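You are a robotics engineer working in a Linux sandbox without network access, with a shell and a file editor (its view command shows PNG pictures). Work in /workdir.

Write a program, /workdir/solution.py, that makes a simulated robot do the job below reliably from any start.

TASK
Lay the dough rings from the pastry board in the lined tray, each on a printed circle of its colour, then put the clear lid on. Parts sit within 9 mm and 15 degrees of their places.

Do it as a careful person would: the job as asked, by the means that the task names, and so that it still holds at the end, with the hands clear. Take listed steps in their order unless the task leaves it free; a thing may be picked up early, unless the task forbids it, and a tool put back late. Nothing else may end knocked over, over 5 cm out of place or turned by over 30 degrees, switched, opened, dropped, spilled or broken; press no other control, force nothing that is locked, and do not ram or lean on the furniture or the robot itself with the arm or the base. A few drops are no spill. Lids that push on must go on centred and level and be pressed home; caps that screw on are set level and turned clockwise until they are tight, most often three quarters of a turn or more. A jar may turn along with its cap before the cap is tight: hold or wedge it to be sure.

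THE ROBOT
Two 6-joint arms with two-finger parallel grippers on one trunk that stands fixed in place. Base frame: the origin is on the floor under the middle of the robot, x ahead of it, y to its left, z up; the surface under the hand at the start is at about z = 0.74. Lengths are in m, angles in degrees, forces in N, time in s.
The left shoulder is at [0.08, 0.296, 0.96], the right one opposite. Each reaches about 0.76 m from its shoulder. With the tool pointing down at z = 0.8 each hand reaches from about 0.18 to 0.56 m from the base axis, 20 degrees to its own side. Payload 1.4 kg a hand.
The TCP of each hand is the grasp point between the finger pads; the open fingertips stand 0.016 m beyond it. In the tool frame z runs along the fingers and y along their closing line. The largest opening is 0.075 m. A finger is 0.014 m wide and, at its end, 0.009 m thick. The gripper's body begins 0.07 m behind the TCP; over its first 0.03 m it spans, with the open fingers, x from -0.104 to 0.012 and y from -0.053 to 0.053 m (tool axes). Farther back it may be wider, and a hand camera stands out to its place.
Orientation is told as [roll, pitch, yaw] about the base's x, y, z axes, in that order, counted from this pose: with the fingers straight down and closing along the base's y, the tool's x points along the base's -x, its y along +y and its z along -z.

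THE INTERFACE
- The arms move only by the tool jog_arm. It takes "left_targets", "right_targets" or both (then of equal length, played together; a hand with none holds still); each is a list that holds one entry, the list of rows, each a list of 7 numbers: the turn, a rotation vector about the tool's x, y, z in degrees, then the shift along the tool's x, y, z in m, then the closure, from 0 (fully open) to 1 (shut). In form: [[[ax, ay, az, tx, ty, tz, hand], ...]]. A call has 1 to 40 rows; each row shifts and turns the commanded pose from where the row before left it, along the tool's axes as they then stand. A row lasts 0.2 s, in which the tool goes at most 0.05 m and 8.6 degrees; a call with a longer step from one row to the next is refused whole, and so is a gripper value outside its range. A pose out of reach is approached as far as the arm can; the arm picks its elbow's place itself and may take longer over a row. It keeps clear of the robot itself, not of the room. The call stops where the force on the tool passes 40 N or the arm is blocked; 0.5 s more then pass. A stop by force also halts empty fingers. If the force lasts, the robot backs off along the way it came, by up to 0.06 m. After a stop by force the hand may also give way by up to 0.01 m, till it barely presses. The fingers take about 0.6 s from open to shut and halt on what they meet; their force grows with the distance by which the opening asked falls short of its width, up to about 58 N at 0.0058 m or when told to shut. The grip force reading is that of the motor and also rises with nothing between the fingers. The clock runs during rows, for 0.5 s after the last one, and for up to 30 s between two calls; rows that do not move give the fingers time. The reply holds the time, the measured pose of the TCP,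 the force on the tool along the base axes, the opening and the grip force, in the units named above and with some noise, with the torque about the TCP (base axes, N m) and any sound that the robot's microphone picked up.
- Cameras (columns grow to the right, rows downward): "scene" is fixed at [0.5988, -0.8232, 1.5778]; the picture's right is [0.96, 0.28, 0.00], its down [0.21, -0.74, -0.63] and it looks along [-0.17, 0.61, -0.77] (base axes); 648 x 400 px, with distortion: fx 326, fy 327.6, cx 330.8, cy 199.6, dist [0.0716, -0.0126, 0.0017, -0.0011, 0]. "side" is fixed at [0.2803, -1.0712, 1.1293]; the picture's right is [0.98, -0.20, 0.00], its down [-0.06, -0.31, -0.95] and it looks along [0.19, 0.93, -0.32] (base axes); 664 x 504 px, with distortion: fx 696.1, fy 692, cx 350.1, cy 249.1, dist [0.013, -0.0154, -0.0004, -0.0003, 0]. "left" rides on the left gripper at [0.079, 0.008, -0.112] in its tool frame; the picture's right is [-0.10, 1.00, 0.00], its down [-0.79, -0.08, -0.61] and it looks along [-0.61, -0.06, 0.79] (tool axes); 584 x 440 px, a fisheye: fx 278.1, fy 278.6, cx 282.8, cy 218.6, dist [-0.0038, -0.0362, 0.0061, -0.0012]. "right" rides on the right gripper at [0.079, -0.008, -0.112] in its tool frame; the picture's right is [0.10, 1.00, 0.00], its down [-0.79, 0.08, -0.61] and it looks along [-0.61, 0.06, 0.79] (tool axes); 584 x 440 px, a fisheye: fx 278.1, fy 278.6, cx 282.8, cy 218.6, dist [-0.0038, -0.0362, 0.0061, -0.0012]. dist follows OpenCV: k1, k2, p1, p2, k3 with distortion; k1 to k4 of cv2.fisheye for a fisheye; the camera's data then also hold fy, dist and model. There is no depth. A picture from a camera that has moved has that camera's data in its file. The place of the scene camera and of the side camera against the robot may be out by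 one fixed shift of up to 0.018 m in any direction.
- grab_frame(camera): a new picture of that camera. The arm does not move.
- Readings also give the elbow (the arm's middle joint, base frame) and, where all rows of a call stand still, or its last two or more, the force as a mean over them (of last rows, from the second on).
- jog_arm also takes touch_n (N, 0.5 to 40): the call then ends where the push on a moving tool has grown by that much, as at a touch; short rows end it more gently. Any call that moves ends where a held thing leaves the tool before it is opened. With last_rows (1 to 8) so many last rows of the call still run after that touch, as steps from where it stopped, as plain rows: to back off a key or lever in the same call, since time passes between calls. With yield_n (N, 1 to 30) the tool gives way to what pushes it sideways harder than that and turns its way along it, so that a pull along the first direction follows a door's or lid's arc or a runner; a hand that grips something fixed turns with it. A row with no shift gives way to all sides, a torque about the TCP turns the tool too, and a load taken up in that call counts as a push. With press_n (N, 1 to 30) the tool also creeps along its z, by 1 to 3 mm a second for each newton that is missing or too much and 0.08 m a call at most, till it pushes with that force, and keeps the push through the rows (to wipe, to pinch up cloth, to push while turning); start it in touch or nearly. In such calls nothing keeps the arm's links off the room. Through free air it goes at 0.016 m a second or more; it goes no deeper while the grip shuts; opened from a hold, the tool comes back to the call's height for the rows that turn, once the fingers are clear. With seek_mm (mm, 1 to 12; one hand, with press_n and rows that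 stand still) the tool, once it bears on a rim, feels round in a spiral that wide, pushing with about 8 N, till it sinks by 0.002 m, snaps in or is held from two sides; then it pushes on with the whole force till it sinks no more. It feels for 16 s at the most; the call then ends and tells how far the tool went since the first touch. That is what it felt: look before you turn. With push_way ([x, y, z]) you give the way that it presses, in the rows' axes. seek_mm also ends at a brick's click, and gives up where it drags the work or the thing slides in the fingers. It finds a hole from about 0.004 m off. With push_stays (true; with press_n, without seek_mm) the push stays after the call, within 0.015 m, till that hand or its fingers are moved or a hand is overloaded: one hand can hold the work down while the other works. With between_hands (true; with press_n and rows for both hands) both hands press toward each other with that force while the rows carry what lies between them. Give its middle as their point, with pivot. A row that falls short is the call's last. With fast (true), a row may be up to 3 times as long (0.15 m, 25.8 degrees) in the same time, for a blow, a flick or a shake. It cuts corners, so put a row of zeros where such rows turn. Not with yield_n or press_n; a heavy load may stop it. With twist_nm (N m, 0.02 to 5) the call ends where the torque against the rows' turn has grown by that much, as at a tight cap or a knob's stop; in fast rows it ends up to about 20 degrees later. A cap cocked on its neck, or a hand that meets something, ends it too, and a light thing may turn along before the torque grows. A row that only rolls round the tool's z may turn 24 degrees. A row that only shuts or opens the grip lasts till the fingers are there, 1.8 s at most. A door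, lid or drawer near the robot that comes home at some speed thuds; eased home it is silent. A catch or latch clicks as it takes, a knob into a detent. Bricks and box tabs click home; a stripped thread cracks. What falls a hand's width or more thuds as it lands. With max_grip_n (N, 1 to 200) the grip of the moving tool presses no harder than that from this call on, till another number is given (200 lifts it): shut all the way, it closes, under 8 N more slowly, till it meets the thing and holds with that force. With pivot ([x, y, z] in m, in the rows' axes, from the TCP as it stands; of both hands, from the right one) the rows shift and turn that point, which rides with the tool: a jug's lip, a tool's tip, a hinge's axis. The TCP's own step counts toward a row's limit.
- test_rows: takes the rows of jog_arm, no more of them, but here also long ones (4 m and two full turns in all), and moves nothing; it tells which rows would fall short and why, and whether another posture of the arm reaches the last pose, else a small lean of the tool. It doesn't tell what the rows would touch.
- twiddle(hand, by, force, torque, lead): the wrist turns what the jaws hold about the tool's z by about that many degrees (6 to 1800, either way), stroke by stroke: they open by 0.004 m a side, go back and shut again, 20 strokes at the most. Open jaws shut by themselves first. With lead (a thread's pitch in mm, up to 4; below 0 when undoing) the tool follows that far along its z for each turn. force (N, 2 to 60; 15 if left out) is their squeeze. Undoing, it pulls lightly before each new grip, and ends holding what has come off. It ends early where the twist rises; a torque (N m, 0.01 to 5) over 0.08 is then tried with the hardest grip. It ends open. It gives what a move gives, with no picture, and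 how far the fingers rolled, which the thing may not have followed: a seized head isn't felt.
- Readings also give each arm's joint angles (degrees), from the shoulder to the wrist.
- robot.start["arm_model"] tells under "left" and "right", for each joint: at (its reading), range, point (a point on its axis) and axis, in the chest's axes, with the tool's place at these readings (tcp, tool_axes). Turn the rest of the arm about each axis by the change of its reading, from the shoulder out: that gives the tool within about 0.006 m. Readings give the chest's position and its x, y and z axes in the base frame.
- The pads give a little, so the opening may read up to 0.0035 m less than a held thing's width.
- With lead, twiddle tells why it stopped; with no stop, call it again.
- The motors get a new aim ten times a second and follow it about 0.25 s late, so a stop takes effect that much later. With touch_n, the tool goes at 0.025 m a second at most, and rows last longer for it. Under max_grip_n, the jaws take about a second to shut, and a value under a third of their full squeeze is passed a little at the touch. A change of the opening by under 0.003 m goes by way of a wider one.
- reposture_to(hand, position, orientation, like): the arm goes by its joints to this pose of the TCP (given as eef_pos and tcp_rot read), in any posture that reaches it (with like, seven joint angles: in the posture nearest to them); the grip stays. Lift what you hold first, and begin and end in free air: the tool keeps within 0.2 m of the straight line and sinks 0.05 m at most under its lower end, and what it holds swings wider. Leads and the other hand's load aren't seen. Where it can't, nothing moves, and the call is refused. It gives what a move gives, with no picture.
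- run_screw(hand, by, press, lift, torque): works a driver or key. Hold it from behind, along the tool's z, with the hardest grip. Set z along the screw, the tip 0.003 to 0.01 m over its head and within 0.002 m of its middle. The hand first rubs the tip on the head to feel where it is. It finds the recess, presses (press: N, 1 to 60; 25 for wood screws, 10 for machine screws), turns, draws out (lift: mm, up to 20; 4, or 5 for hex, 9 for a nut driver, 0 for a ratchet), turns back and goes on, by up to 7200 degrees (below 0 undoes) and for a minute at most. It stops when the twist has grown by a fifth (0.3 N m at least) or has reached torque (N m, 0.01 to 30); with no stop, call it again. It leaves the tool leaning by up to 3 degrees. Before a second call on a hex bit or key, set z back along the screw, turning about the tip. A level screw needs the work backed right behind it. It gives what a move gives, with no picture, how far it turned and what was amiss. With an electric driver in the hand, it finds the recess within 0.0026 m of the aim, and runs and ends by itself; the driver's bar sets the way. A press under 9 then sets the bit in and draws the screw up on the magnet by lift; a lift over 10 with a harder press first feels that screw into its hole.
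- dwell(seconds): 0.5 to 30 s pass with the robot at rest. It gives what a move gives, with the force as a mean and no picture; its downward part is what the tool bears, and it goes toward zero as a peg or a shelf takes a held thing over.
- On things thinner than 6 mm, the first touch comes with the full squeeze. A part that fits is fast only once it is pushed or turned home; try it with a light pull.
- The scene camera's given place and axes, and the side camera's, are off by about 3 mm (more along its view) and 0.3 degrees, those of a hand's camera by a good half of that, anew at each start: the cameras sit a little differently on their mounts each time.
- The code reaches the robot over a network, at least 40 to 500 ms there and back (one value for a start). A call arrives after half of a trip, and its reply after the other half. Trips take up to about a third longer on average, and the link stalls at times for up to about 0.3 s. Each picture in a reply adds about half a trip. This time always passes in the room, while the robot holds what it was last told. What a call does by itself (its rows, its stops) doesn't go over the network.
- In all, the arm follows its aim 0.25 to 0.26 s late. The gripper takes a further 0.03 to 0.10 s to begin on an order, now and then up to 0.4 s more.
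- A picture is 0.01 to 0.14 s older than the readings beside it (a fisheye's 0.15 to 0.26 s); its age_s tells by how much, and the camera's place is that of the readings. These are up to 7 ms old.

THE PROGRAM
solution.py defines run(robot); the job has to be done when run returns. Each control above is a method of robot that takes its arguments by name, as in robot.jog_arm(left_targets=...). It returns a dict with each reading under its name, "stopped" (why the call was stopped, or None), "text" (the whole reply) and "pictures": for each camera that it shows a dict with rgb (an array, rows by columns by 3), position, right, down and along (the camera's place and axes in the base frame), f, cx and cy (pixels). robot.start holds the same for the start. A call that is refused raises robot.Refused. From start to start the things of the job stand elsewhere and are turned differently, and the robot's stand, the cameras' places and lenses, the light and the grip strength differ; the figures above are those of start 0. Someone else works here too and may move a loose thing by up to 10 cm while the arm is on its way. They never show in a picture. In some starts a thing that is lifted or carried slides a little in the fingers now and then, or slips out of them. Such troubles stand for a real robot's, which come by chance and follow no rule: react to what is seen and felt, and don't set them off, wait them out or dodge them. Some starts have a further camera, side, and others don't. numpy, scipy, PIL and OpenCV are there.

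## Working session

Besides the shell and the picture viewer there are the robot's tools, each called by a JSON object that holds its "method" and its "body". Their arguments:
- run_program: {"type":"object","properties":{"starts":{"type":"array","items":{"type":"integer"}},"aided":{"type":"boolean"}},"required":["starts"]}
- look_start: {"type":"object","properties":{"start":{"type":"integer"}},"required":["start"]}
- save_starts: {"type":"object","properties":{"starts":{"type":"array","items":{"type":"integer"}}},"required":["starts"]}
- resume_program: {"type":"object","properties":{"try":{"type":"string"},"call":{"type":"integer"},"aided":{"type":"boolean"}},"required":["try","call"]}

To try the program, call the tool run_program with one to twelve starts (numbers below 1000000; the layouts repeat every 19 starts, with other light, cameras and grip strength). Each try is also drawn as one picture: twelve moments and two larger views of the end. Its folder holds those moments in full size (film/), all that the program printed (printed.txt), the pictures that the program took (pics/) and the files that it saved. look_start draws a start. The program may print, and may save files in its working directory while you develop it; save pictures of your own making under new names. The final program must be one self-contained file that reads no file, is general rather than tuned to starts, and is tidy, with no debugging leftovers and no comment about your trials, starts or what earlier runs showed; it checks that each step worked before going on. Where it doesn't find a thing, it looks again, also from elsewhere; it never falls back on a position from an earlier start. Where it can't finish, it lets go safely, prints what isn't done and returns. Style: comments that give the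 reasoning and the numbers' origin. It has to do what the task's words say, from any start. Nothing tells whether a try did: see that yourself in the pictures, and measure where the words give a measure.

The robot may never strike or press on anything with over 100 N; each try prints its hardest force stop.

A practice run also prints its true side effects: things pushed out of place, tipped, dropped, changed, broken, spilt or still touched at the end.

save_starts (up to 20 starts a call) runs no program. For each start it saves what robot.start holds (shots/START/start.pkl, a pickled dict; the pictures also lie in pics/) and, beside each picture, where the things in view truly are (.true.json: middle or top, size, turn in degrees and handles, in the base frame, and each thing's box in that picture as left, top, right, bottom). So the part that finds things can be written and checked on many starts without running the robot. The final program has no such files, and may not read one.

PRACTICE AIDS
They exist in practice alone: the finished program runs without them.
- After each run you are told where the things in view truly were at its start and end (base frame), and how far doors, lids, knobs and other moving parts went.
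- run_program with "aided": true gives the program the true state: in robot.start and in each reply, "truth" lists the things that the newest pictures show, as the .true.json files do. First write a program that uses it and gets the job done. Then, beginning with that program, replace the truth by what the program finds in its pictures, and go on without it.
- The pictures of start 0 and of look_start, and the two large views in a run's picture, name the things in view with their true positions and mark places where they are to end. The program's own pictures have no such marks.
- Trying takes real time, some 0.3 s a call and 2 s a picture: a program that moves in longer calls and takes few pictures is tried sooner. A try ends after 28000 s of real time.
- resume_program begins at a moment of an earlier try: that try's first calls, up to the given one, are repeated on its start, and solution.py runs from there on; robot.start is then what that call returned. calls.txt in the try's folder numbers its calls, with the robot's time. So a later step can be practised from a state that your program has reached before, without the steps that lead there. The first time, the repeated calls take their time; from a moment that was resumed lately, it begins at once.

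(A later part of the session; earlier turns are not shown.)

View /workdir/view/a.png

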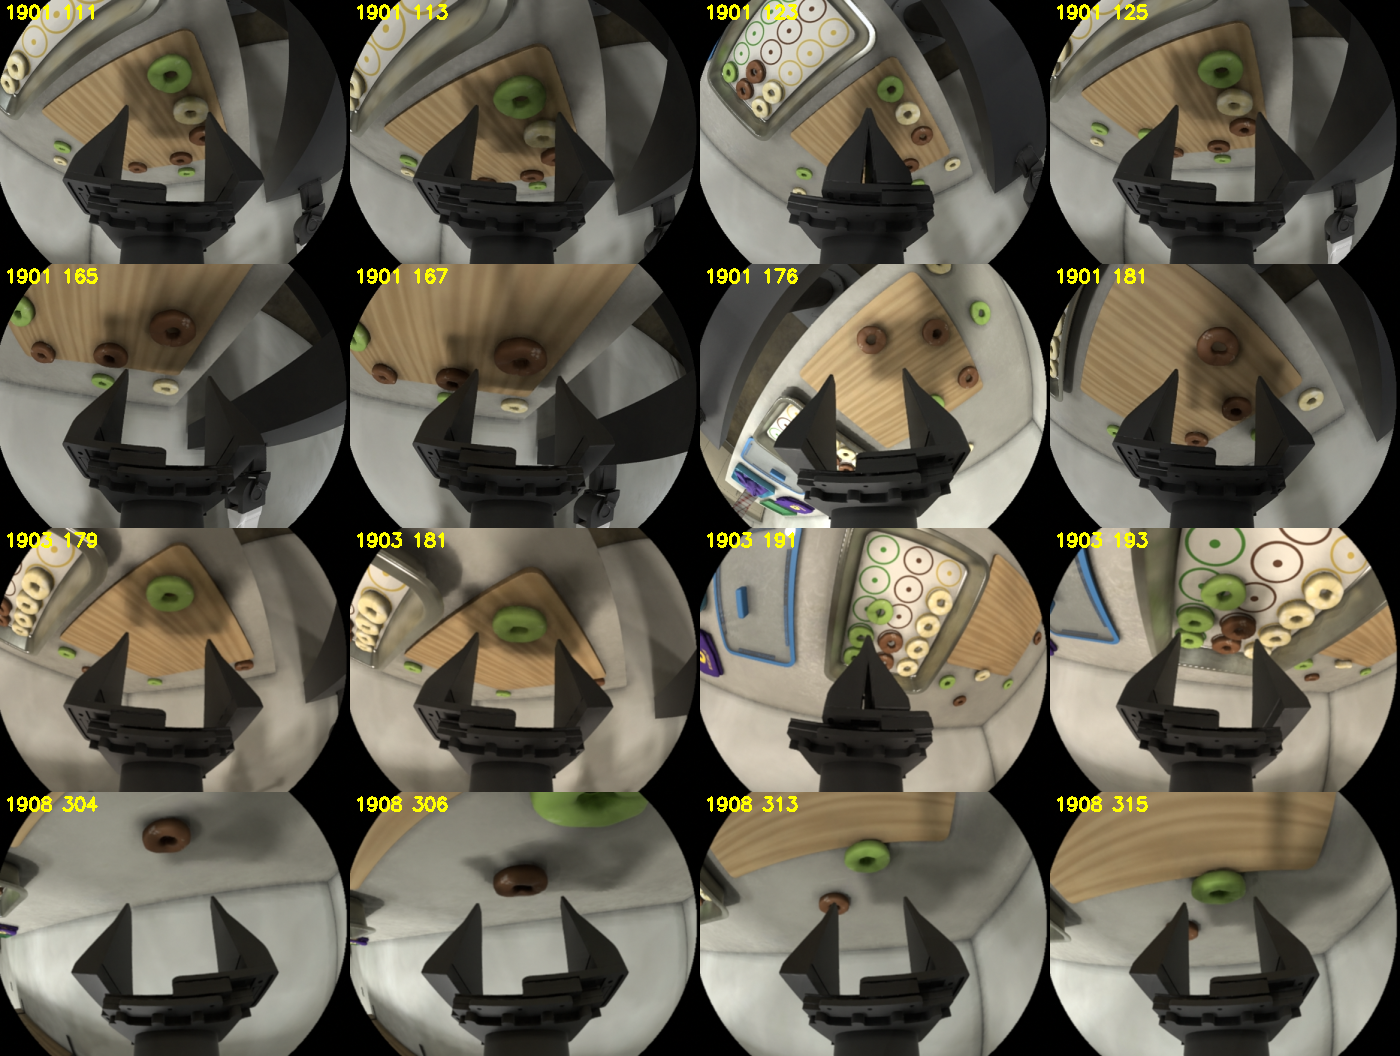

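{"method": "run_program", "body": {"starts": [1910,1911,1912,1913,1914,1915,1916,1917,1918,1930]}}

```text
start 1910: the program ran to its end; ended at 653 s after 334 calls; force stops 0; side effects: none; picture: runs/027_start1910/film.png
truly, at the start (base frame, m): lined tray middle [0.374, -0.149, 0.761], turned -92.0 degrees; plain dough ring middle [0.204, 0.297, 0.757], turned -162.0 degrees; plain dough ring middle [0.309, 0.057, 0.757], turned -161.0 degrees; plain dough ring middle [0.381, 0.201, 0.757], turned -27.0 degrees; plain dough ring middle [0.237, 0.129, 0.757], turned -136.0 degrees; plain dough ring middle [0.549, 0.176, 0.748], turned 104.0 degrees; cocoa dough ring middle [0.308, 0.273, 0.757], turned -2.0 degrees; cocoa dough ring middle [0.398, 0.033, 0.757], turned 21.0 degrees; cocoa dough ring middle [0.238, 0.201, 0.757], turned 157.0 degrees; cocoa dough ring middle [0.309, 0.128, 0.757], turned 132.0 degrees; cocoa dough ring middle [0.517, 0.397, 0.748], turned -145.0 degrees; pandan dough ring middle [0.237, 0.057, 0.757], turned -69.0 degrees; pandan dough ring middle [0.642, -0.035, 0.748], turned 2.0 degrees; pandan dough ring middle [0.453, 0.202, 0.757], turned -119.0 degrees; pandan dough ring middle [0.363, 0.369, 0.748], turned 62.0 degrees; pandan dough ring middle [0.381, 0.129, 0.757], turned 40.0 degrees
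truly, at the end (base frame, m): lined tray middle [0.375, -0.15, 0.761], turned -92.0 degrees; plain dough ring middle [0.258, -0.082, 0.752], turned 152.0 degrees; plain dough ring middle [0.437, -0.088, 0.752], turned 155.0 degrees; plain dough ring middle [0.377, -0.086, 0.752], turned -61.0 degrees; plain dough ring middle [0.316, -0.086, 0.752], turned 98.0 degrees; plain dough ring middle [0.494, -0.09, 0.752], turned 75.0 degrees; cocoa dough ring middle [0.317, -0.148, 0.752], turned -4.0 degrees; cocoa dough ring middle [0.493, -0.154, 0.752], turned -6.0 degrees; cocoa dough ring middle [0.257, -0.144, 0.752], turned -168.0 degrees; cocoa dough ring middle [0.374, -0.15, 0.752], turned 130.0 degrees; cocoa dough ring middle [0.435, -0.154, 0.752], turned 170.0 degrees; pandan dough ring middle [0.256, -0.211, 0.752], turned -37.0 degrees; pandan dough ring middle [0.434, -0.213, 0.752], turned 38.0 degrees; pandan dough ring middle [0.376, -0.211, 0.752], turned -125.0 degrees; pandan dough ring middle [0.315, -0.212, 0.752], turned 12.0 degrees; pandan dough ring middle [0.491, -0.217, 0.752], turned 21.0 degrees
The rings lie on their circles and the lid is on.

start 1911: the program ran to its end; ended at 724 s after 367 calls; force stops 0; side effects: none; picture: runs/027_start1911/film.png
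truly, at the start (base frame, m): lined tray middle [0.52, -0.095, 0.761], turned -90.0 degrees; plain dough ring middle [0.374, 0.368, 0.756], turned -167.0 degrees; plain dough ring middle [0.493, 0.081, 0.757], turned 9.0 degrees; plain dough ring middle [0.648, 0.429, 0.748], turned 21.0 degrees; plain dough ring middle [0.387, 0.179, 0.757], turned -136.0 degrees; plain dough ring middle [0.775, 0.101, 0.748], turned -177.0 degrees; cocoa dough ring middle [0.458, 0.323, 0.757], turned -2.0 degrees; cocoa dough ring middle [0.607, 0.088, 0.757], turned -151.0 degrees; cocoa dough ring middle [0.388, 0.251, 0.757], turned 157.0 degrees; cocoa dough ring middle [0.459, 0.178, 0.757], turned 132.0 degrees; cocoa dough ring middle [0.562, 0.43, 0.748], turned 134.0 degrees; pandan dough ring middle [0.387, 0.107, 0.757], turned -69.0 degrees; pandan dough ring middle [0.604, 0.178, 0.757], turned 136.0 degrees; pandan dough ring middle [0.759, 0.29, 0.748], turned 35.0 degrees; pandan dough ring middle [0.459, 0.251, 0.757], turned 65.0 degrees; pandan dough ring middle [0.534, 0.257, 0.757], turned -100.0 degrees
truly, at the end (base frame, m): lined tray middle [0.522, -0.094, 0.761], turned -91.0 degrees; plain dough ring middle [0.406, -0.031, 0.752], turned 77.0 degrees; plain dough ring middle [0.642, -0.031, 0.752], turned -26.0 degrees; plain dough ring middle [0.518, -0.03, 0.752], turned -41.0 degrees; plain dough ring middle [0.581, -0.032, 0.752], turned -160.0 degrees; plain dough ring middle [0.46, -0.028, 0.752], turned 154.0 degrees; cocoa dough ring middle [0.463, -0.095, 0.752], turned -46.0 degrees; cocoa dough ring middle [0.523, -0.096, 0.752], turned -170.0 degrees; cocoa dough ring middle [0.581, -0.097, 0.752], turned 125.0 degrees; cocoa dough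 ring middle [0.641, -0.097, 0.752], turned 105.0 degrees; cocoa dough ring middle [0.403, -0.093, 0.752], turned 100.0 degrees; pandan dough ring middle [0.635, -0.161, 0.752], turned -84.0 degrees; pandan dough ring middle [0.521, -0.158, 0.752], turned 102.0 degrees; pandan dough ring middle [0.403, -0.157, 0.752], turned -9.0 degrees; pandan dough ring middle [0.579, -0.159, 0.752], turned 38.0 degrees; pandan dough ring middle [0.46, -0.158, 0.752], turned -143.0 degrees
Setback: a ring is not where it was
Setback: a ring is not where it was
The rings lie on their circles and the lid is on.

start 1912: the program ran to its end; ended at 1168 s after 487 calls; force stops 0; side effects: none; picture: runs/027_start1912/film.png
truly, at the start (base frame, m): lined tray middle [0.595, -0.208, 0.761], turned -91.0 degrees; plain dough ring middle [0.731, 0.245, 0.748], turned 158.0 degrees; plain dough ring middle [0.459, 0.007, 0.757], turned -161.0 degrees; plain dough ring middle [0.591, 0.336, 0.748], turned -137.0 degrees; plain dough ring middle [0.53, 0.243, 0.757], turned -94.0 degrees; plain dough ring middle [0.569, -0.013, 0.757], turned 83.0 degrees; cocoa dough ring middle [0.458, 0.223, 0.757], turned -2.0 degrees; cocoa dough ring middle [0.724, -0.012, 0.748], turned 132.0 degrees; cocoa dough ring middle [0.388, 0.151, 0.757], turned 157.0 degrees; cocoa dough ring middle [0.459, 0.078, 0.757], turned 132.0 degrees; cocoa dough ring middle [0.604, 0.223, 0.757], turned 174.0 degrees; pandan dough ring middle [0.387, 0.007, 0.757], turned -69.0 degrees; pandan dough ring middle [0.366, 0.345, 0.748], turned -153.0 degrees; pandan dough ring middle [0.363, 0.233, 0.757], turned -120.0 degrees; pandan dough ring middle [0.779, 0.102, 0.748],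 turned -73.0 degrees; pandan dough ring middle [0.531, 0.079, 0.757], turned 40.0 degrees
truly, at the end (base frame, m): lined tray middle [0.594, -0.208, 0.761], turned -91.0 degrees; plain dough ring middle [0.479, -0.141, 0.752], turned 113.0 degrees; plain dough ring middle [0.713, -0.144, 0.752], turned -169.0 degrees; plain dough ring middle [0.539, -0.143, 0.752], turned 179.0 degrees; plain dough ring middle [0.597, -0.143, 0.752], turned -123.0 degrees; plain dough ring middle [0.654, -0.145, 0.752], turned 85.0 degrees; cocoa dough ring middle [0.593, -0.209, 0.752], turned -34.0 degrees; cocoa dough ring middle [0.476, -0.206, 0.752], turned 35.0 degrees; cocoa dough ring middle [0.655, -0.209, 0.752], turned 92.0 degrees; cocoa dough ring middle [0.712, -0.212, 0.752], turned 84.0 degrees; cocoa dough ring middle [0.536, -0.206, 0.752], turned 112.0 degrees; pandan dough ring middle [0.711, -0.276, 0.752], turned -141.0 degrees; pandan dough ring middle [0.534, -0.269, 0.752], turned 169.0 degrees; pandan dough ring middle [0.589, -0.273, 0.752], turned -148.0 degrees; pandan dough ring middle [0.474, -0.269, 0.752], turned -129.0 degrees; pandan dough ring middle [0.65, -0.272, 0.752], turned 48.0 degrees
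Setback: a ring is not where it was
The rings lie on their circles and the lid is on.

start 1913: the program ran to its end; ended at 791 s after 411 calls; force stops 0; side effects: none; picture: runs/027_start1913/film.png
truly, at the start (base frame, m): lined tray middle [0.482, -0.197, 0.761], turned -90.0 degrees; plain dough ring middle [0.315, 0.166, 0.757], turned 68.0 degrees; plain dough ring middle [0.48, -0.013, 0.757], turned 90.0 degrees; plain dough ring middle [0.43, 0.139, 0.757], turned -172.0 degrees; plain dough ring middle [0.337, 0.079, 0.757], turned -136.0 degrees; plain dough ring middle [0.674, 0.259, 0.748], turned -134.0 degrees; cocoa dough ring middle [0.408, 0.223, 0.757], turned -2.0 degrees; cocoa dough ring middle [0.755, 0.043, 0.748], turned -110.0 degrees; cocoa dough ring middle [0.322, 0.342, 0.748], turned 97.0 degrees; cocoa dough ring middle [0.413, 0.336, 0.748], turned -163.0 degrees; cocoa dough ring middle [0.571, -0.011, 0.757], turned 21.0 degrees; pandan dough ring middle [0.337, 0.007, 0.757], turned -69.0 degrees; pandan dough ring middle [0.554, 0.3, 0.748], turned -54.0 degrees; pandan dough ring middle [0.553, 0.152, 0.757], turned -119.0 degrees; pandan dough ring middle [0.654, -0.002, 0.748], turned 73.0 degrees; pandan dough ring middle [0.55, 0.076, 0.757], turned -5.0 degrees
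truly, at the end (base frame, m): lined tray middle [0.481, -0.197, 0.761], turned -90.0 degrees; plain dough ring middle [0.428, -0.131, 0.752], turned 53.0 degrees; plain dough ring middle [0.538, -0.13, 0.752], turned 94.0 degrees; plain dough ring middle [0.598, -0.134, 0.752], turned -180.0 degrees; plain dough ring middle [0.481, -0.132, 0.752], turned -150.0 degrees; plain dough ring middle [0.366, -0.135, 0.752], turned -173.0 degrees; cocoa dough ring middle [0.539, -0.195, 0.752], turned -101.0 degrees; cocoa dough ring middle [0.363, -0.194, 0.752], turned -152.0 degrees; cocoa dough ring middle [0.423, -0.197, 0.752], turned 46.0 degrees; cocoa dough ring middle [0.481, -0.197, 0.752], turned 152.0 degrees; cocoa dough ring middle [0.599, -0.196, 0.752], turned 2.0 degrees; pandan dough ring middle [0.595, -0.261, 0.752], turned -75.0 degrees; pandan dough ring middle [0.423, -0.259, 0.752], turned -168.0 degrees; pandan dough ring middle [0.48, -0.26, 0.752], turned -144.0 degrees; pandan dough ring middle [0.365, -0.261, 0.752], turned 98.0 degrees; pandan dough ring middle [0.538, -0.261, 0.752], turned -92.0 degrees
Setback: a ring is not where it was
The rings lie on their circles and the lid is on.

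start 1914: the program ran to its end; ended at 781 s after 402 calls; force stops 0; side effects: none; picture: runs/027_start1914/film.png
truly, at the start (base frame, m): lined tray middle [0.443, -0.196, 0.761], turned -89.0 degrees; plain dough ring middle [0.27, 0.336, 0.748], turned -13.0 degrees; plain dough ring middle [0.359, 0.007, 0.757], turned -161.0 degrees; plain dough ring middle [0.431, 0.151, 0.757], turned -27.0 degrees; plain dough ring middle [0.229, 0.126, 0.753], turned -6.0 degrees; plain dough ring middle [0.556, 0.31, 0.748], turned 80.0 degrees; cocoa dough ring middle [0.358, 0.223, 0.757], turned -2.0 degrees; cocoa dough ring middle [0.431, 0.006, 0.757], turned 107.0 degrees; cocoa dough ring middle [0.528, 0.048, 0.757], turned 62.0 degrees; cocoa dough ring middle [0.359, 0.078, 0.757], turned 132.0 degrees; cocoa dough ring middle [0.504, 0.223, 0.757], turned 174.0 degrees; pandan dough ring middle [0.287, 0.007, 0.757], turned -69.0 degrees; pandan dough ring middle [0.431, 0.224, 0.757], turned -94.0 degrees; pandan dough ring middle [0.503, 0.152, 0.757], turned -119.0 degrees; pandan dough ring middle [0.38, 0.351, 0.748], turned -42.0 degrees; pandan dough ring middle [0.705, 0.049, 0.748], turned -50.0 degrees
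truly, at the end (base frame, m): lined tray middle [0.445, -0.195, 0.761], turned -89.0 degrees; plain dough ring middle [0.385, -0.132, 0.752], turned -143.0 degrees; plain dough ring middle [0.562, -0.13, 0.752], turned -164.0 degrees; plain dough ring middle [0.505, -0.133, 0.752], turned -26.0 degrees; plain dough ring middle [0.333, -0.133, 0.752], turned -47.0 degrees; plain dough ring middle [0.442, -0.132, 0.752], turned 36.0 degrees; cocoa dough ring middle [0.387, -0.197, 0.752], turned -26.0 degrees; cocoa dough ring middle [0.563, -0.196, 0.752], turned 80.0 degrees; cocoa dough ring middle [0.445, -0.195, 0.752], turned 41.0 degrees; cocoa dough ring middle [0.504, -0.193, 0.752], turned 94.0 degrees; cocoa dough ring middle [0.329, -0.195, 0.752], turned 109.0 degrees; pandan dough ring middle [0.562, -0.255, 0.752], turned -87.0 degrees; pandan dough ring middle [0.445, -0.259, 0.752], turned -130.0 degrees; pandan dough ring middle [0.503, -0.258, 0.752], turned -117.0 degrees; pandan dough ring middle [0.327, -0.26, 0.752], turned -133.0 degrees; pandan dough ring middle [0.386, -0.259, 0.752], turned -77.0 degrees
Setback: a ring is not where it was
The rings lie on their circles and the lid is on.

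start 1915: the program ran to its end; ended at 814 s after 437 calls; force stops 0; side effects: none; picture: runs/027_start1915/film.png
truly, at the start (base frame, m): lined tray middle [0.432, -0.204, 0.761], turned -88.0 degrees; plain dough ring middle [0.329, 0.349, 0.748], turned 116.0 degrees; plain dough ring middle [0.359, 0.007, 0.757], turned -161.0 degrees; plain dough ring middle [0.462, 0.103, 0.757], turned 3.0 degrees; plain dough ring middle [0.287, 0.079, 0.757], turned -136.0 degrees; plain dough ring middle [0.675, 0.156, 0.748], turned -115.0 degrees; cocoa dough ring middle [0.358, 0.223, 0.757], turned -2.0 degrees; cocoa dough ring middle [0.488, -0.008, 0.757], turned -53.0 degrees; cocoa dough ring middle [0.232, 0.158, 0.754], turned 177.0 degrees; cocoa dough ring middle [0.614, 0.287, 0.748], turned 57.0 degrees; cocoa dough ring middle [0.513, 0.189, 0.757], turned 144.0 degrees; pandan dough ring middle [0.247, -0.005, 0.757], turned 136.0 degrees; pandan dough ring middle [0.243, 0.312, 0.748], turned -122.0 degrees; pandan dough ring middle [0.448, 0.329, 0.748], turned -98.0 degrees; pandan dough ring middle [0.359, 0.151, 0.757], turned 65.0 degrees; pandan dough ring middle [0.679, -0.057, 0.748], turned -112.0 degrees
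truly, at the end (base frame, m): lined tray middle [0.432, -0.204, 0.761], turned -87.0 degrees; plain dough ring middle [0.37, -0.142, 0.752], turned 76.0 degrees; plain dough ring middle [0.546, -0.135, 0.752], turned -164.0 degrees; plain dough ring middle [0.488, -0.138, 0.752], turned 9.0 degrees; plain dough ring middle [0.426, -0.142, 0.752], turned -120.0 degrees; plain dough ring middle [0.314, -0.148, 0.752], turned -142.0 degrees; cocoa dough ring middle [0.488, -0.204, 0.752], turned -62.0 degrees; cocoa dough ring middle [0.549, -0.2, 0.752], turned -76.0 degrees; cocoa dough ring middle [0.314, -0.209, 0.752], turned 110.0 degrees; cocoa dough ring middle [0.371, -0.209, 0.752], turned 18.0 degrees; cocoa dough ring middle [0.43, -0.204, 0.752], turned 123.0 degrees; pandan dough ring middle [0.434, -0.267, 0.752], turned 173.0 degrees; pandan dough ring middle [0.377, -0.27, 0.752], turned -103.0 degrees; pandan dough ring middle [0.494, -0.265, 0.752], turned -149.0 degrees; pandan dough ring middle [0.551, -0.265, 0.752], turned -41.0 degrees; pandan dough ring middle [0.316, -0.273, 0.752], turned -74.0 degrees
Setback: the right arm stopped: stopped in row 9 (right hand): the held thing left the tool; the commanded pose is now the measured one
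Setback: a ring is not where it was
Setback: the right arm stopped: stopped in row 14 (right hand): the held thing left the tool; the commanded pose is now the measured one
Setback: the right arm stopped: stopped in row 16 (right hand): the held thing left the tool; the commanded pose is now the measured one
The rings lie on their circles and the lid is on.

start 1916: the program ran to its end; ended at 763 s after 375 calls; force stops 0; side effects: none; picture: runs/027_start1916/film.png
truly, at the start (base frame, m): lined tray middle [0.42, -0.195, 0.761], turned -90.0 degrees; plain dough ring middle [0.228, 0.238, 0.753], turned -53.0 degrees; plain dough ring middle [0.345, -0.015, 0.757], turned 54.0 degrees; plain dough ring middle [0.431, 0.151, 0.757], turned -27.0 degrees; plain dough ring middle [0.287, 0.079, 0.757], turned -136.0 degrees; plain dough ring middle [0.503, 0.079, 0.757], turned -52.0 degrees; cocoa dough ring middle [0.346, 0.353, 0.748], turned 12.0 degrees; cocoa dough ring middle [0.633, 0.181, 0.748], turned 45.0 degrees; cocoa dough ring middle [0.288, 0.151, 0.757], turned 157.0 degrees; cocoa dough ring middle [0.458, 0.252, 0.757], turned -80.0 degrees; cocoa dough ring middle [0.658, -0.035, 0.748], turned -75.0 degrees; pandan dough ring middle [0.227, -0.021, 0.752], turned -164.0 degrees; pandan dough ring middle [0.469, 0.325, 0.748], turned -87.0 degrees; pandan dough ring middle [0.66, 0.316, 0.748], turned 63.0 degrees; pandan dough ring middle [0.359, 0.151, 0.757], turned 65.0 degrees; pandan dough ring middle [0.431, 0.079, 0.757], turned 40.0 degrees
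truly, at the end (base frame, m): lined tray middle [0.423, -0.196, 0.761], turned -90.0 degrees; plain dough ring middle [0.304, -0.13, 0.752], turned -100.0 degrees; plain dough ring middle [0.54, -0.133, 0.752], turned -31.0 degrees; plain dough ring middle [0.425, -0.13, 0.752], turned -29.0 degrees; plain dough ring middle [0.367, -0.13, 0.752], turned -179.0 degrees; plain dough ring middle [0.484, -0.131, 0.752], turned -47.0 degrees; cocoa dough ring middle [0.363, -0.196, 0.752], turned -27.0 degrees; cocoa dough ring middle [0.418, -0.193, 0.752], turned 20.0 degrees; cocoa dough ring middle [0.541, -0.197, 0.752], turned 124.0 degrees; cocoa dough ring middle [0.483, -0.196, 0.752], turned 151.0 degrees; cocoa dough ring middle [0.307, -0.195, 0.752], turned -82.0 degrees; pandan dough ring middle [0.304, -0.258, 0.752], turned -143.0 degrees; pandan dough ring middle [0.422, -0.26, 0.752], turned 117.0 degrees; pandan dough ring middle [0.365, -0.263, 0.752], turned 17.0 degrees; pandan dough ring middle [0.482, -0.261, 0.752], turned 34.0 degrees; pandan dough ring middle [0.536, -0.26, 0.752], turned 33.0 degrees
The rings lie on their circles and the lid is on.

start 1917: the program ran to its end; ended at 787 s after 397 calls; force stops 0; side effects: none; picture: runs/027_start1917/film.png
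truly, at the start (base frame, m): lined tray middle [0.385, -0.182, 0.761], turned -85.0 degrees; plain dough ring middle [0.237, 0.273, 0.757], turned 90.0 degrees; plain dough ring middle [0.29, 0.035, 0.757], turned 177.0 degrees; plain dough ring middle [0.357, 0.401, 0.748], turned 62.0 degrees; plain dough ring middle [0.265, 0.375, 0.748], turned -16.0 degrees; plain dough ring middle [0.453, 0.129, 0.757], turned -52.0 degrees; cocoa dough ring middle [0.308, 0.273, 0.757], turned -2.0 degrees; cocoa dough ring middle [0.381, 0.056, 0.757], turned 107.0 degrees; cocoa dough ring middle [0.189, 0.191, 0.755], turned -91.0 degrees; cocoa dough ring middle [0.309, 0.128, 0.757], turned 132.0 degrees; cocoa dough ring middle [0.46, 0.322, 0.755], turned 86.0 degrees; pandan dough ring middle [0.189, 0.116, 0.755], turned 128.0 degrees; pandan dough ring middle [0.669, 0.044, 0.748], turned 13.0 degrees; pandan dough ring middle [0.421, 0.238, 0.757], turned 33.0 degrees; pandan dough ring middle [0.309, 0.201, 0.757], turned 65.0 degrees; pandan dough ring middle [0.381, 0.129, 0.757], turned 40.0 degrees
truly, at the end (base frame, m): lined tray middle [0.384, -0.177, 0.761], turned -86.0 degrees; plain dough ring middle [0.263, -0.125, 0.752], turned 55.0 degrees; plain dough ring middle [0.437, -0.108, 0.752], turned 178.0 degrees; plain dough ring middle [0.38, -0.11, 0.752], turned 15.0 degrees; plain dough ring middle [0.323, -0.116, 0.752], turned -129.0 degrees; plain dough ring middle [0.496, -0.105, 0.752], turned -67.0 degrees; cocoa dough ring middle [0.384, -0.178, 0.752], turned 2.0 degrees; cocoa dough ring middle [0.502, -0.168, 0.752], turned 75.0 degrees; cocoa dough ring middle [0.268, -0.186, 0.752], turned -155.0 degrees; cocoa dough ring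 middle [0.443, -0.172, 0.752], turned 102.0 degrees; cocoa dough ring middle [0.326, -0.182, 0.752], turned -26.0 degrees; pandan dough ring middle [0.275, -0.25, 0.752], turned 83.0 degrees; pandan dough ring middle [0.33, -0.247, 0.752], turned 1.0 degrees; pandan dough ring middle [0.388, -0.24, 0.752], turned -74.0 degrees; pandan dough ring middle [0.448, -0.237, 0.752], turned -67.0 degrees; pandan dough ring middle [0.505, -0.232, 0.752], turned -16.0 degrees
Setback: a ring is not where it was
The rings lie on their circles and the lid is on.

start 1918: the program ran to its end; ended at 762 s after 369 calls; force stops 0; side effects: none; picture: runs/027_start1918/film.png
truly, at the start (base frame, m): lined tray middle [0.436, -0.194, 0.761], turned -90.0 degrees; plain dough ring middle [0.343, 0.309, 0.748], turned 2.0 degrees; plain dough ring middle [0.442, -0.003, 0.757], turned 90.0 degrees; plain dough ring middle [0.431, 0.151, 0.757], turned -27.0 degrees; plain dough ring middle [0.287, 0.079, 0.757], turned -136.0 degrees; plain dough ring middle [0.503, 0.079, 0.757], turned -52.0 degrees; cocoa dough ring middle [0.358, 0.223, 0.757], turned -2.0 degrees; cocoa dough ring middle [0.59, 0.007, 0.748], turned -164.0 degrees; cocoa dough ring middle [0.288, 0.151, 0.757], turned 157.0 degrees; cocoa dough ring middle [0.246, 0.322, 0.748], turned -131.0 degrees; cocoa dough ring middle [0.504, 0.223, 0.757], turned 174.0 degrees; pandan dough ring middle [0.259, -0.007, 0.757], turned -134.0 degrees; pandan dough ring middle [0.541, 0.332, 0.748], turned 166.0 degrees; pandan dough ring middle [0.659, 0.124, 0.748], turned 15.0 degrees; pandan dough ring middle [0.359, 0.151, 0.757], turned 65.0 degrees; pandan dough ring middle [0.431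, 0.079, 0.757], turned 40.0 degrees
truly, at the end (base frame, m): lined tray middle [0.439, -0.192, 0.761], turned -89.0 degrees; plain dough ring middle [0.321, -0.131, 0.752], turned -93.0 degrees; plain dough ring middle [0.556, -0.125, 0.752], turned 96.0 degrees; plain dough ring middle [0.439, -0.133, 0.752], turned -54.0 degrees; plain dough ring middle [0.379, -0.132, 0.752], turned -140.0 degrees; plain dough ring middle [0.497, -0.126, 0.752], turned -41.0 degrees; cocoa dough ring middle [0.439, -0.194, 0.752], turned -119.0 degrees; cocoa dough ring middle [0.497, -0.193, 0.752], turned -162.0 degrees; cocoa dough ring middle [0.556, -0.19, 0.752], turned 125.0 degrees; cocoa dough ring middle [0.322, -0.194, 0.752], turned -174.0 degrees; cocoa dough ring middle [0.382, -0.194, 0.752], turned 135.0 degrees; pandan dough ring middle [0.498, -0.254, 0.752], turned -160.0 degrees; pandan dough ring middle [0.38, -0.258, 0.752], turned 23.0 degrees; pandan dough ring middle [0.322, -0.257, 0.752], turned -13.0 degrees; pandan dough ring middle [0.439, -0.258, 0.752], turned 39.0 degrees; pandan dough ring middle [0.555, -0.256, 0.752], turned 35.0 degrees
Setback: a ring is not where it was
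The rings lie on their circles and the lid is on.

start 1930: the program ran to its end; ended at 733 s after 343 calls; force stops 0; side effects: none; picture: runs/027_start1930/film.png
truly, at the start (base frame, m): lined tray middle [0.52, -0.095, 0.761], turned -90.0 degrees; plain dough ring middle [0.374, 0.368, 0.756], turned -167.0 degrees; plain dough ring middle [0.493, 0.081, 0.757], turned 9.0 degrees; plain dough ring middle [0.648, 0.429, 0.748], turned 21.0 degrees; plain dough ring middle [0.387, 0.179, 0.757], turned -136.0 degrees; plain dough ring middle [0.775, 0.101, 0.748], turned -177.0 degrees; cocoa dough ring middle [0.458, 0.323, 0.757], turned -2.0 degrees; cocoa dough ring middle [0.607, 0.088, 0.757], turned -151.0 degrees; cocoa dough ring middle [0.388, 0.251, 0.757], turned 157.0 degrees; cocoa dough ring middle [0.459, 0.178, 0.757], turned 132.0 degrees; cocoa dough ring middle [0.562, 0.43, 0.748], turned 134.0 degrees; pandan dough ring middle [0.387, 0.107, 0.757], turned -69.0 degrees; pandan dough ring middle [0.604, 0.178, 0.757], turned 136.0 degrees; pandan dough ring middle [0.759, 0.29, 0.748], turned 35.0 degrees; pandan dough ring middle [0.459, 0.251, 0.757], turned 65.0 degrees; pandan dough ring middle [0.534, 0.257, 0.757], turned -100.0 degrees
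truly, at the end (base frame, m): lined tray middle [0.52, -0.094, 0.761], turned -90.0 degrees; plain dough ring middle [0.462, -0.03, 0.752], turned 59.0 degrees; plain dough ring middle [0.636, -0.032, 0.752], turned -32.0 degrees; plain dough ring middle [0.518, -0.03, 0.752], turned -40.0 degrees; plain dough ring middle [0.579, -0.029, 0.752], turned -160.0 degrees; plain dough ring middle [0.398, -0.028, 0.752], turned 151.0 degrees; cocoa dough ring middle [0.46, -0.095, 0.752], turned -45.0 degrees; cocoa dough ring middle [0.522, -0.094, 0.752], turned -171.0 degrees; cocoa dough ring middle [0.581, -0.095, 0.752], turned 125.0 degrees; cocoa dough ring middle [0.638, -0.095, 0.752], turned 107.0 degrees; cocoa dough ring middle [0.399, -0.094, 0.752], turned 110.0 degrees; pandan dough ring middle [0.635, -0.158, 0.752], turned -82.0 degrees; pandan dough ring middle [0.522, -0.159, 0.752], turned 103.0 degrees; pandan dough ring middle [0.401, -0.157, 0.752], turned -24.0 degrees; pandan dough ring middle [0.578, -0.161, 0.752], turned 39.0 degrees; pandan dough ring middle [0.458, -0.156, 0.752], turned -145.0 degrees
Setback: a ring is not where it was
The rings lie on their circles and the lid is on.
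```

```bash
cd /workdir; md5sum solution.py /tmp/final_v1.py; cd dev; python3 meas.py <<E
1910 375 -150 -92 258 -82 437 -88 377 -86 316 -86 494 -90 317 -148 493 -154 257 -144 374 -150 435 -154 256 -211 434 -213 376 -211 315 -212 491 -217
1911 522 -94 -91 406 -31 642 -31 518 -30 581 -32 460 -28 463 -95 523 -96 581 -97 641 -97 403 -93 635 -161 521 -158 403 -157 579 -159 460 -158
1912 594 -208 -91 479 -141 713 -144 539 -143 597 -143 654 -145 593 -209 476 -206 655 -209 712 -212 536 -206 711 -276 534 -269 589 -273 474 -269 650 -272
1913 481 -197 -90 428 -131 538 -130 598 -134 481 -132 366 -135 539 -195 363 -194 423 -197 481 -197 599 -196 595 -261 423 -259 480 -260 365 -261 538 -261
1914 445 -195 -89 385 -132 562 -130 505 -133 333 -133 442 -132 387 -197 563 -196 445 -195 504 -193 329 -195 562 -255 445 -259 503 -258 327 -260 386 -259
1915 432 -204 -87 370 -142 546 -135 488 -138 426 -142 314 -148 488 -204 549 -200 314 -209 371 -209 430 -204 434 -267 377 -270 494 -265 551 -265 316 -273
1916 423 -196 -90 304 -130 540 -133 425 -130 367 -130 484 -131 363 -196 418 -193 541 -197 483 -196 307 -195 304 -258 422 -260 365 -263 482 -261 536 -260
1917 384 -177 -86 263 -125 437 -108 380 -110 323 -116 496 -105 384 -178 502 -168 268 -186 443 -172 326 -182 275 -250 330 -247 388 -240 448 -237 505 -232
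1918 439 -192 -89 321 -131 556 -125 439 -133 379 -132 497 -126 439 -194 497 -193 556 -190 322 -194 382 -194 498 -254 380 -258 322 -257 439 -258 555 -256
1930 520 -94 -90 462 -30 636 -32 518 -30 579 -29 398 -28 460 -95 522 -94 581 -95 638 -95 399 -94 635 -158 522 -159 401 -157 578 -161 458 -156
E
cat meas.py; cat lids.py; python3 lids.py 027
```

```text
4a14ca832a2e0f449f784845eb94e167  solution.py
4a14ca832a2e0f449f784845eb94e167  /tmp/final_v1.py
1910 each circle once: True worst 4.6 mean 1.8 mm
1911 each circle once: True worst 5.1 mean 2.2 mm
1912 each circle once: True worst 3.9 mean 1.9 mm
1913 each circle once: True worst 5.9 mean 2.1 mm
1914 each circle once: True worst 6.5 mean 2.2 mm
1915 each circle once: True worst 4.0 mean 2.1 mm
1916 each circle once: True worst 5.8 mean 2.3 mm
1917 each circle once: True worst 4.0 mean 1.7 mm
1918 each circle once: True worst 5.4 mean 1.9 mm
1930 each circle once: True worst 4.9 mean 2.4 mm
import sys,numpy as np
# each line: start, tray x y turn, then 15 rings x y (mm; plain, cocoa, pandan)
for l in sys.stdin:
    v=np.array(l.split(),float)
    if not len(v): continue
    a=np.radians(v[3]+90); R=np.array([[np.cos(a),-np.sin(a)],[np.sin(a),np.cos(a)]]); P=(v[4:].reshape(15,2)-v[1:3])@R
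    col=np.round(P[:,0]/58.7); d=np.hypot(P[:,0]-col*58.7,P[:,1]-np.repeat([64.3,0,-64.3],5))
    print(int(v[0]),'each circle once:',all(sorted(c)==[-2,-1,0,1,2] for c in col.reshape(3,5)),'worst %.1f mean %.1f mm'%(d.max(),d.mean()))
import sys,glob,cv2,numpy as np
ims=[]
for d in sorted(glob.glob(f'/workdir/runs/{sys.argv[1]}_*')):
    f=sorted(glob.glob(d+'/pics/*right.png')+glob.glob(d+'/pics/*left.png'),key=lambda f:int(f.split('/')[-1].split('_')[0]))[-1]
    s=cv2.imread(sorted(glob.glob(d+'/film/11_*'))[0]); h,w=s.shape[:2]
    s=cv2.resize(s[int(h*.3):int(h*.8),int(w*.3):int(w*.7)],(320,247),interpolation=cv2.INTER_CUBIC)
    im=np.vstack([s,cv2.resize(cv2.imread(f),(320,241),interpolation=cv2.INTER_AREA)]); cv2.putText(im,d.split('start')[1],(4,18),0,.6,(0,255,255),2); ims.append(im)
while len(ims)%5: ims.append(0*ims[0])
cv2.imwrite('/workdir/view/a.png',np.vstack([np.hstack(ims[i:i+5]) for i in range(0,len(ims),5)]))
```

```bash
cd /workdir; ls runs | tail -25; cat runs/027_start1915/printed.txt; grep -n -i "left the\|reposture" runs/027_start1915/calls.txt | cut -c1-260
```

```text
025_start156
025_start163
025_start166
025_start168
025_start170
026_start1900
026_start1901
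026_start1902
026_start1903
026_start1904
026_start1905
026_start1906
026_start1907
026_start1908
026_start1909
027_start1910
027_start1911
027_start1912
027_start1913
027_start1914
027_start1915
027_start1916
027_start1917
027_start1918
027_start1930
Setback: the right arm stopped: stopped in row 9 (right hand): the held thing left the tool; the commanded pose is now the measured one
Setback: a ring is not where it was
Setback: the right arm stopped: stopped in row 14 (right hand): the held thing left the tool; the commanded pose is now the measured one
Setback: the right arm stopped: stopped in row 16 (right hand): the held thing left the tool; the commanded pose is now the measured one
The rings lie on their circles and the lid is on.
3:3 4.3 s reposture_to
16:16 28.7 s reposture_to
156:156 281.6 s reposture_to
394:394 751.8 s reposture_to
412:412 777.3 s reposture_to
```

View /workdir/view/a.png

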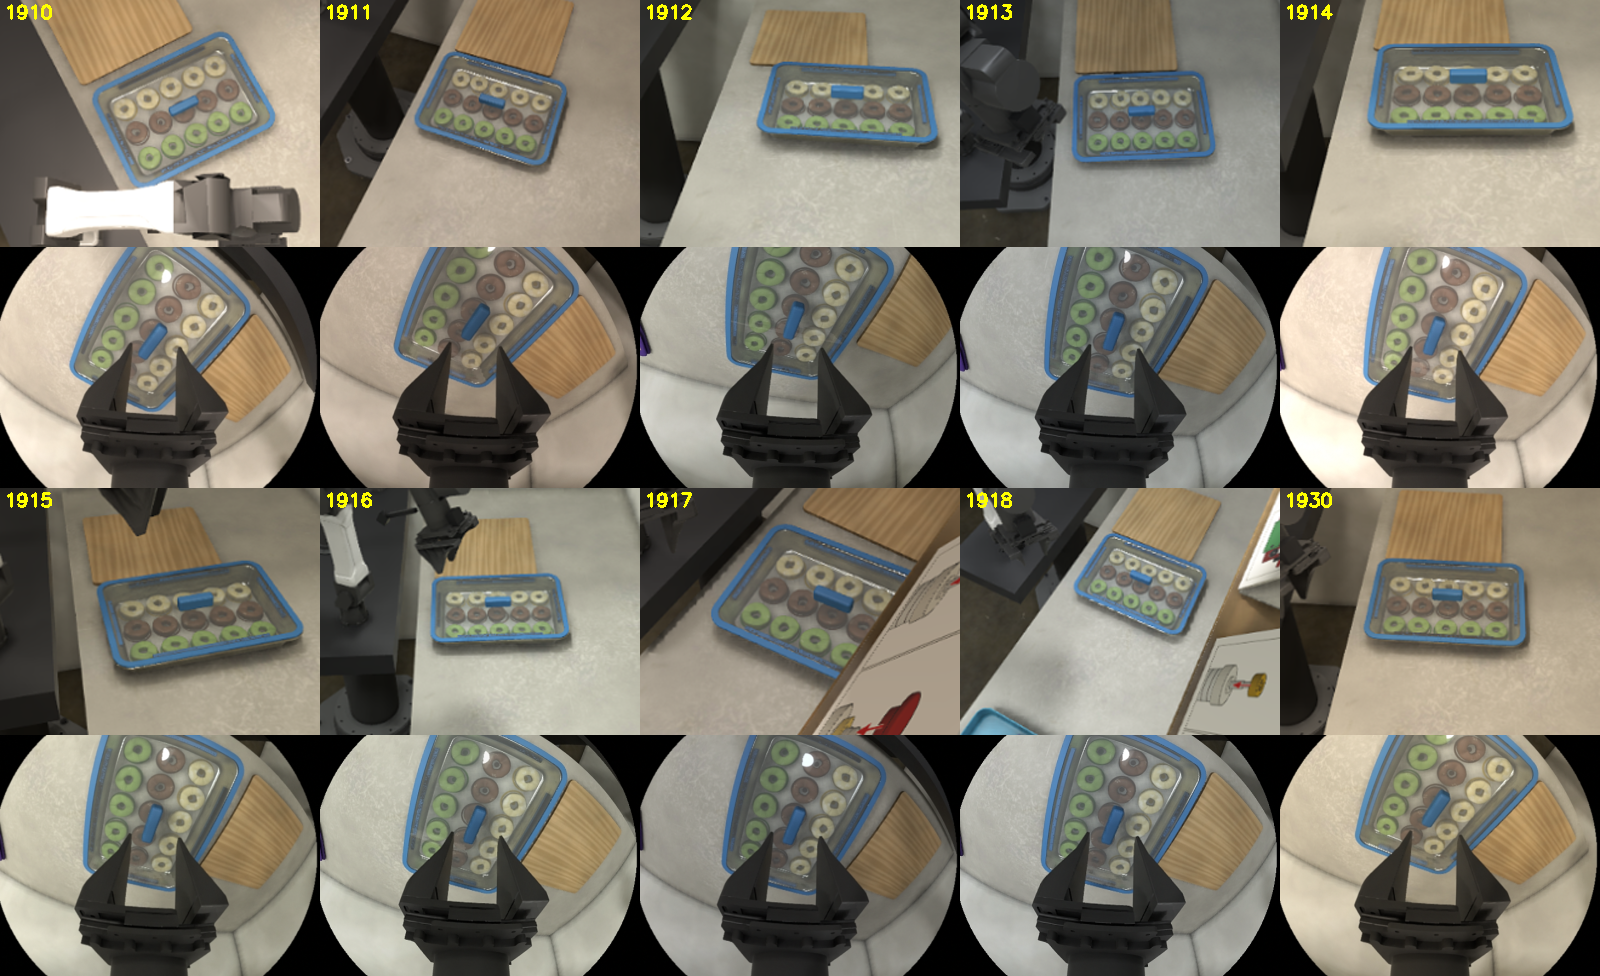

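```bash
cd /workdir; cat dev/around.py; sed -n '148,160p;386,416p' runs/027_start1915/calls.txt | cut -c1-200; wc -l runs/027_start1915/calls.txt; ls runs/027_start1915 runs/027_start1915/film
```

```text
import sys,glob,cv2,numpy as np
# run call ... : the two pictures before that call and the two after (pictures are the grab_frame calls in order)
rows=[]
for run,call in zip(sys.argv[1::2],map(int,sys.argv[2::2])):
    d='/workdir/runs/'+run; g=[int(l.split()[0]) for l in open(d+'/calls.txt') if 'grab_frame' in l]
    P=sorted(glob.glob(d+'/pics/*.png'),key=lambda f:int(f.split('/')[-1].split('_')[0])); P=P[len(P)-len(g):]
    k=sum(c<call for c in g); ims=[]
    for j in (k-2,k-1,k,k+1):
        im=cv2.resize(cv2.imread(P[j]),(350,264),interpolation=cv2.INTER_AREA); cv2.putText(im,f'{run[9:]} {g[j]}',(4,18),0,.6,(0,255,255),2); ims.append(im)
    rows.append(np.hstack(ims))
cv2.imwrite('/workdir/view/a.png',np.vstack(rows))
148 267.7 s jog_arm
149 269.1 s jog_arm
150 270.4 s jog_arm
151 271.6 s jog_arm
152 273.8 s jog_arm
153 273.8 s grab_frame
154 279.8 s jog_arm
155 280.8 s jog_arm
156 281.6 s reposture_to
157 286.8 s jog_arm
158 286.8 s grab_frame
159 288.9 s jog_arm
160 289.0 s grab_frame
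386 742.1 s jog_arm
387 742.2 s grab_frame
388 743.8 s jog_arm
389 743.9 s grab_frame
390 747.5 s jog_arm
391 749.1 s dwell
392 750.1 s jog_arm
393 751.0 s jog_arm
394 751.8 s reposture_to
395 753.6 s jog_arm
396 753.6 s grab_frame
397 756.9 s jog_arm
398 756.9 s grab_frame
399 759.6 s jog_arm
400 759.6 s grab_frame
401 761.6 s jog_arm
402 763.0 s jog_arm
403 765.1 s jog_arm
404 767.3 s jog_arm
405 767.4 s grab_frame
406 769.0 s jog_arm
407 769.1 s grab_frame
408 773.0 s jog_arm
409 774.6 s dwell
410 775.6 s jog_arm
411 776.5 s jog_arm
412 777.3 s reposture_to
413 779.1 s jog_arm
414 779.1 s grab_frame
415 782.1 s jog_arm
416 782.2 s grab_frame
437 runs/027_start1915/calls.txt
runs/027_start1915:
calls.txt
film
film.png
pics
printed.txt
solution.py

runs/027_start1915/film:
00_0s.png
01_39s.png
02_64s.png
03_99s.png
04_146s.png
05_191s.png
06_266s.png
07_336s.png
08_467s.png
09_649s.png
10_726s.png
11_814s.png
```

```bash
cd /workdir/dev; python3 around.py 027_start1915 156 027_start1915 394 027_start1915 412; sed -n '416,437p' ../runs/027_start1915/calls.txt
```

```text
416 782.2 s grab_frame
417 784.9 s jog_arm
418 784.9 s grab_frame
419 787.0 s jog_arm
420 789.0 s jog_arm
421 791.0 s jog_arm
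422 791.0 s grab_frame
423 792.7 s jog_arm
424 792.7 s grab_frame
425 796.0 s jog_arm
426 796.1 s grab_frame
427 797.9 s jog_arm
428 798.0 s grab_frame
429 799.8 s jog_arm
430 799.9 s grab_frame
431 802.0 s jog_arm
432 803.6 s jog_arm
433 804.7 s jog_arm
434 806.9 s jog_arm
435 808.7 s jog_arm
436 808.7 s grab_frame
437 813.6 s jog_arm
```

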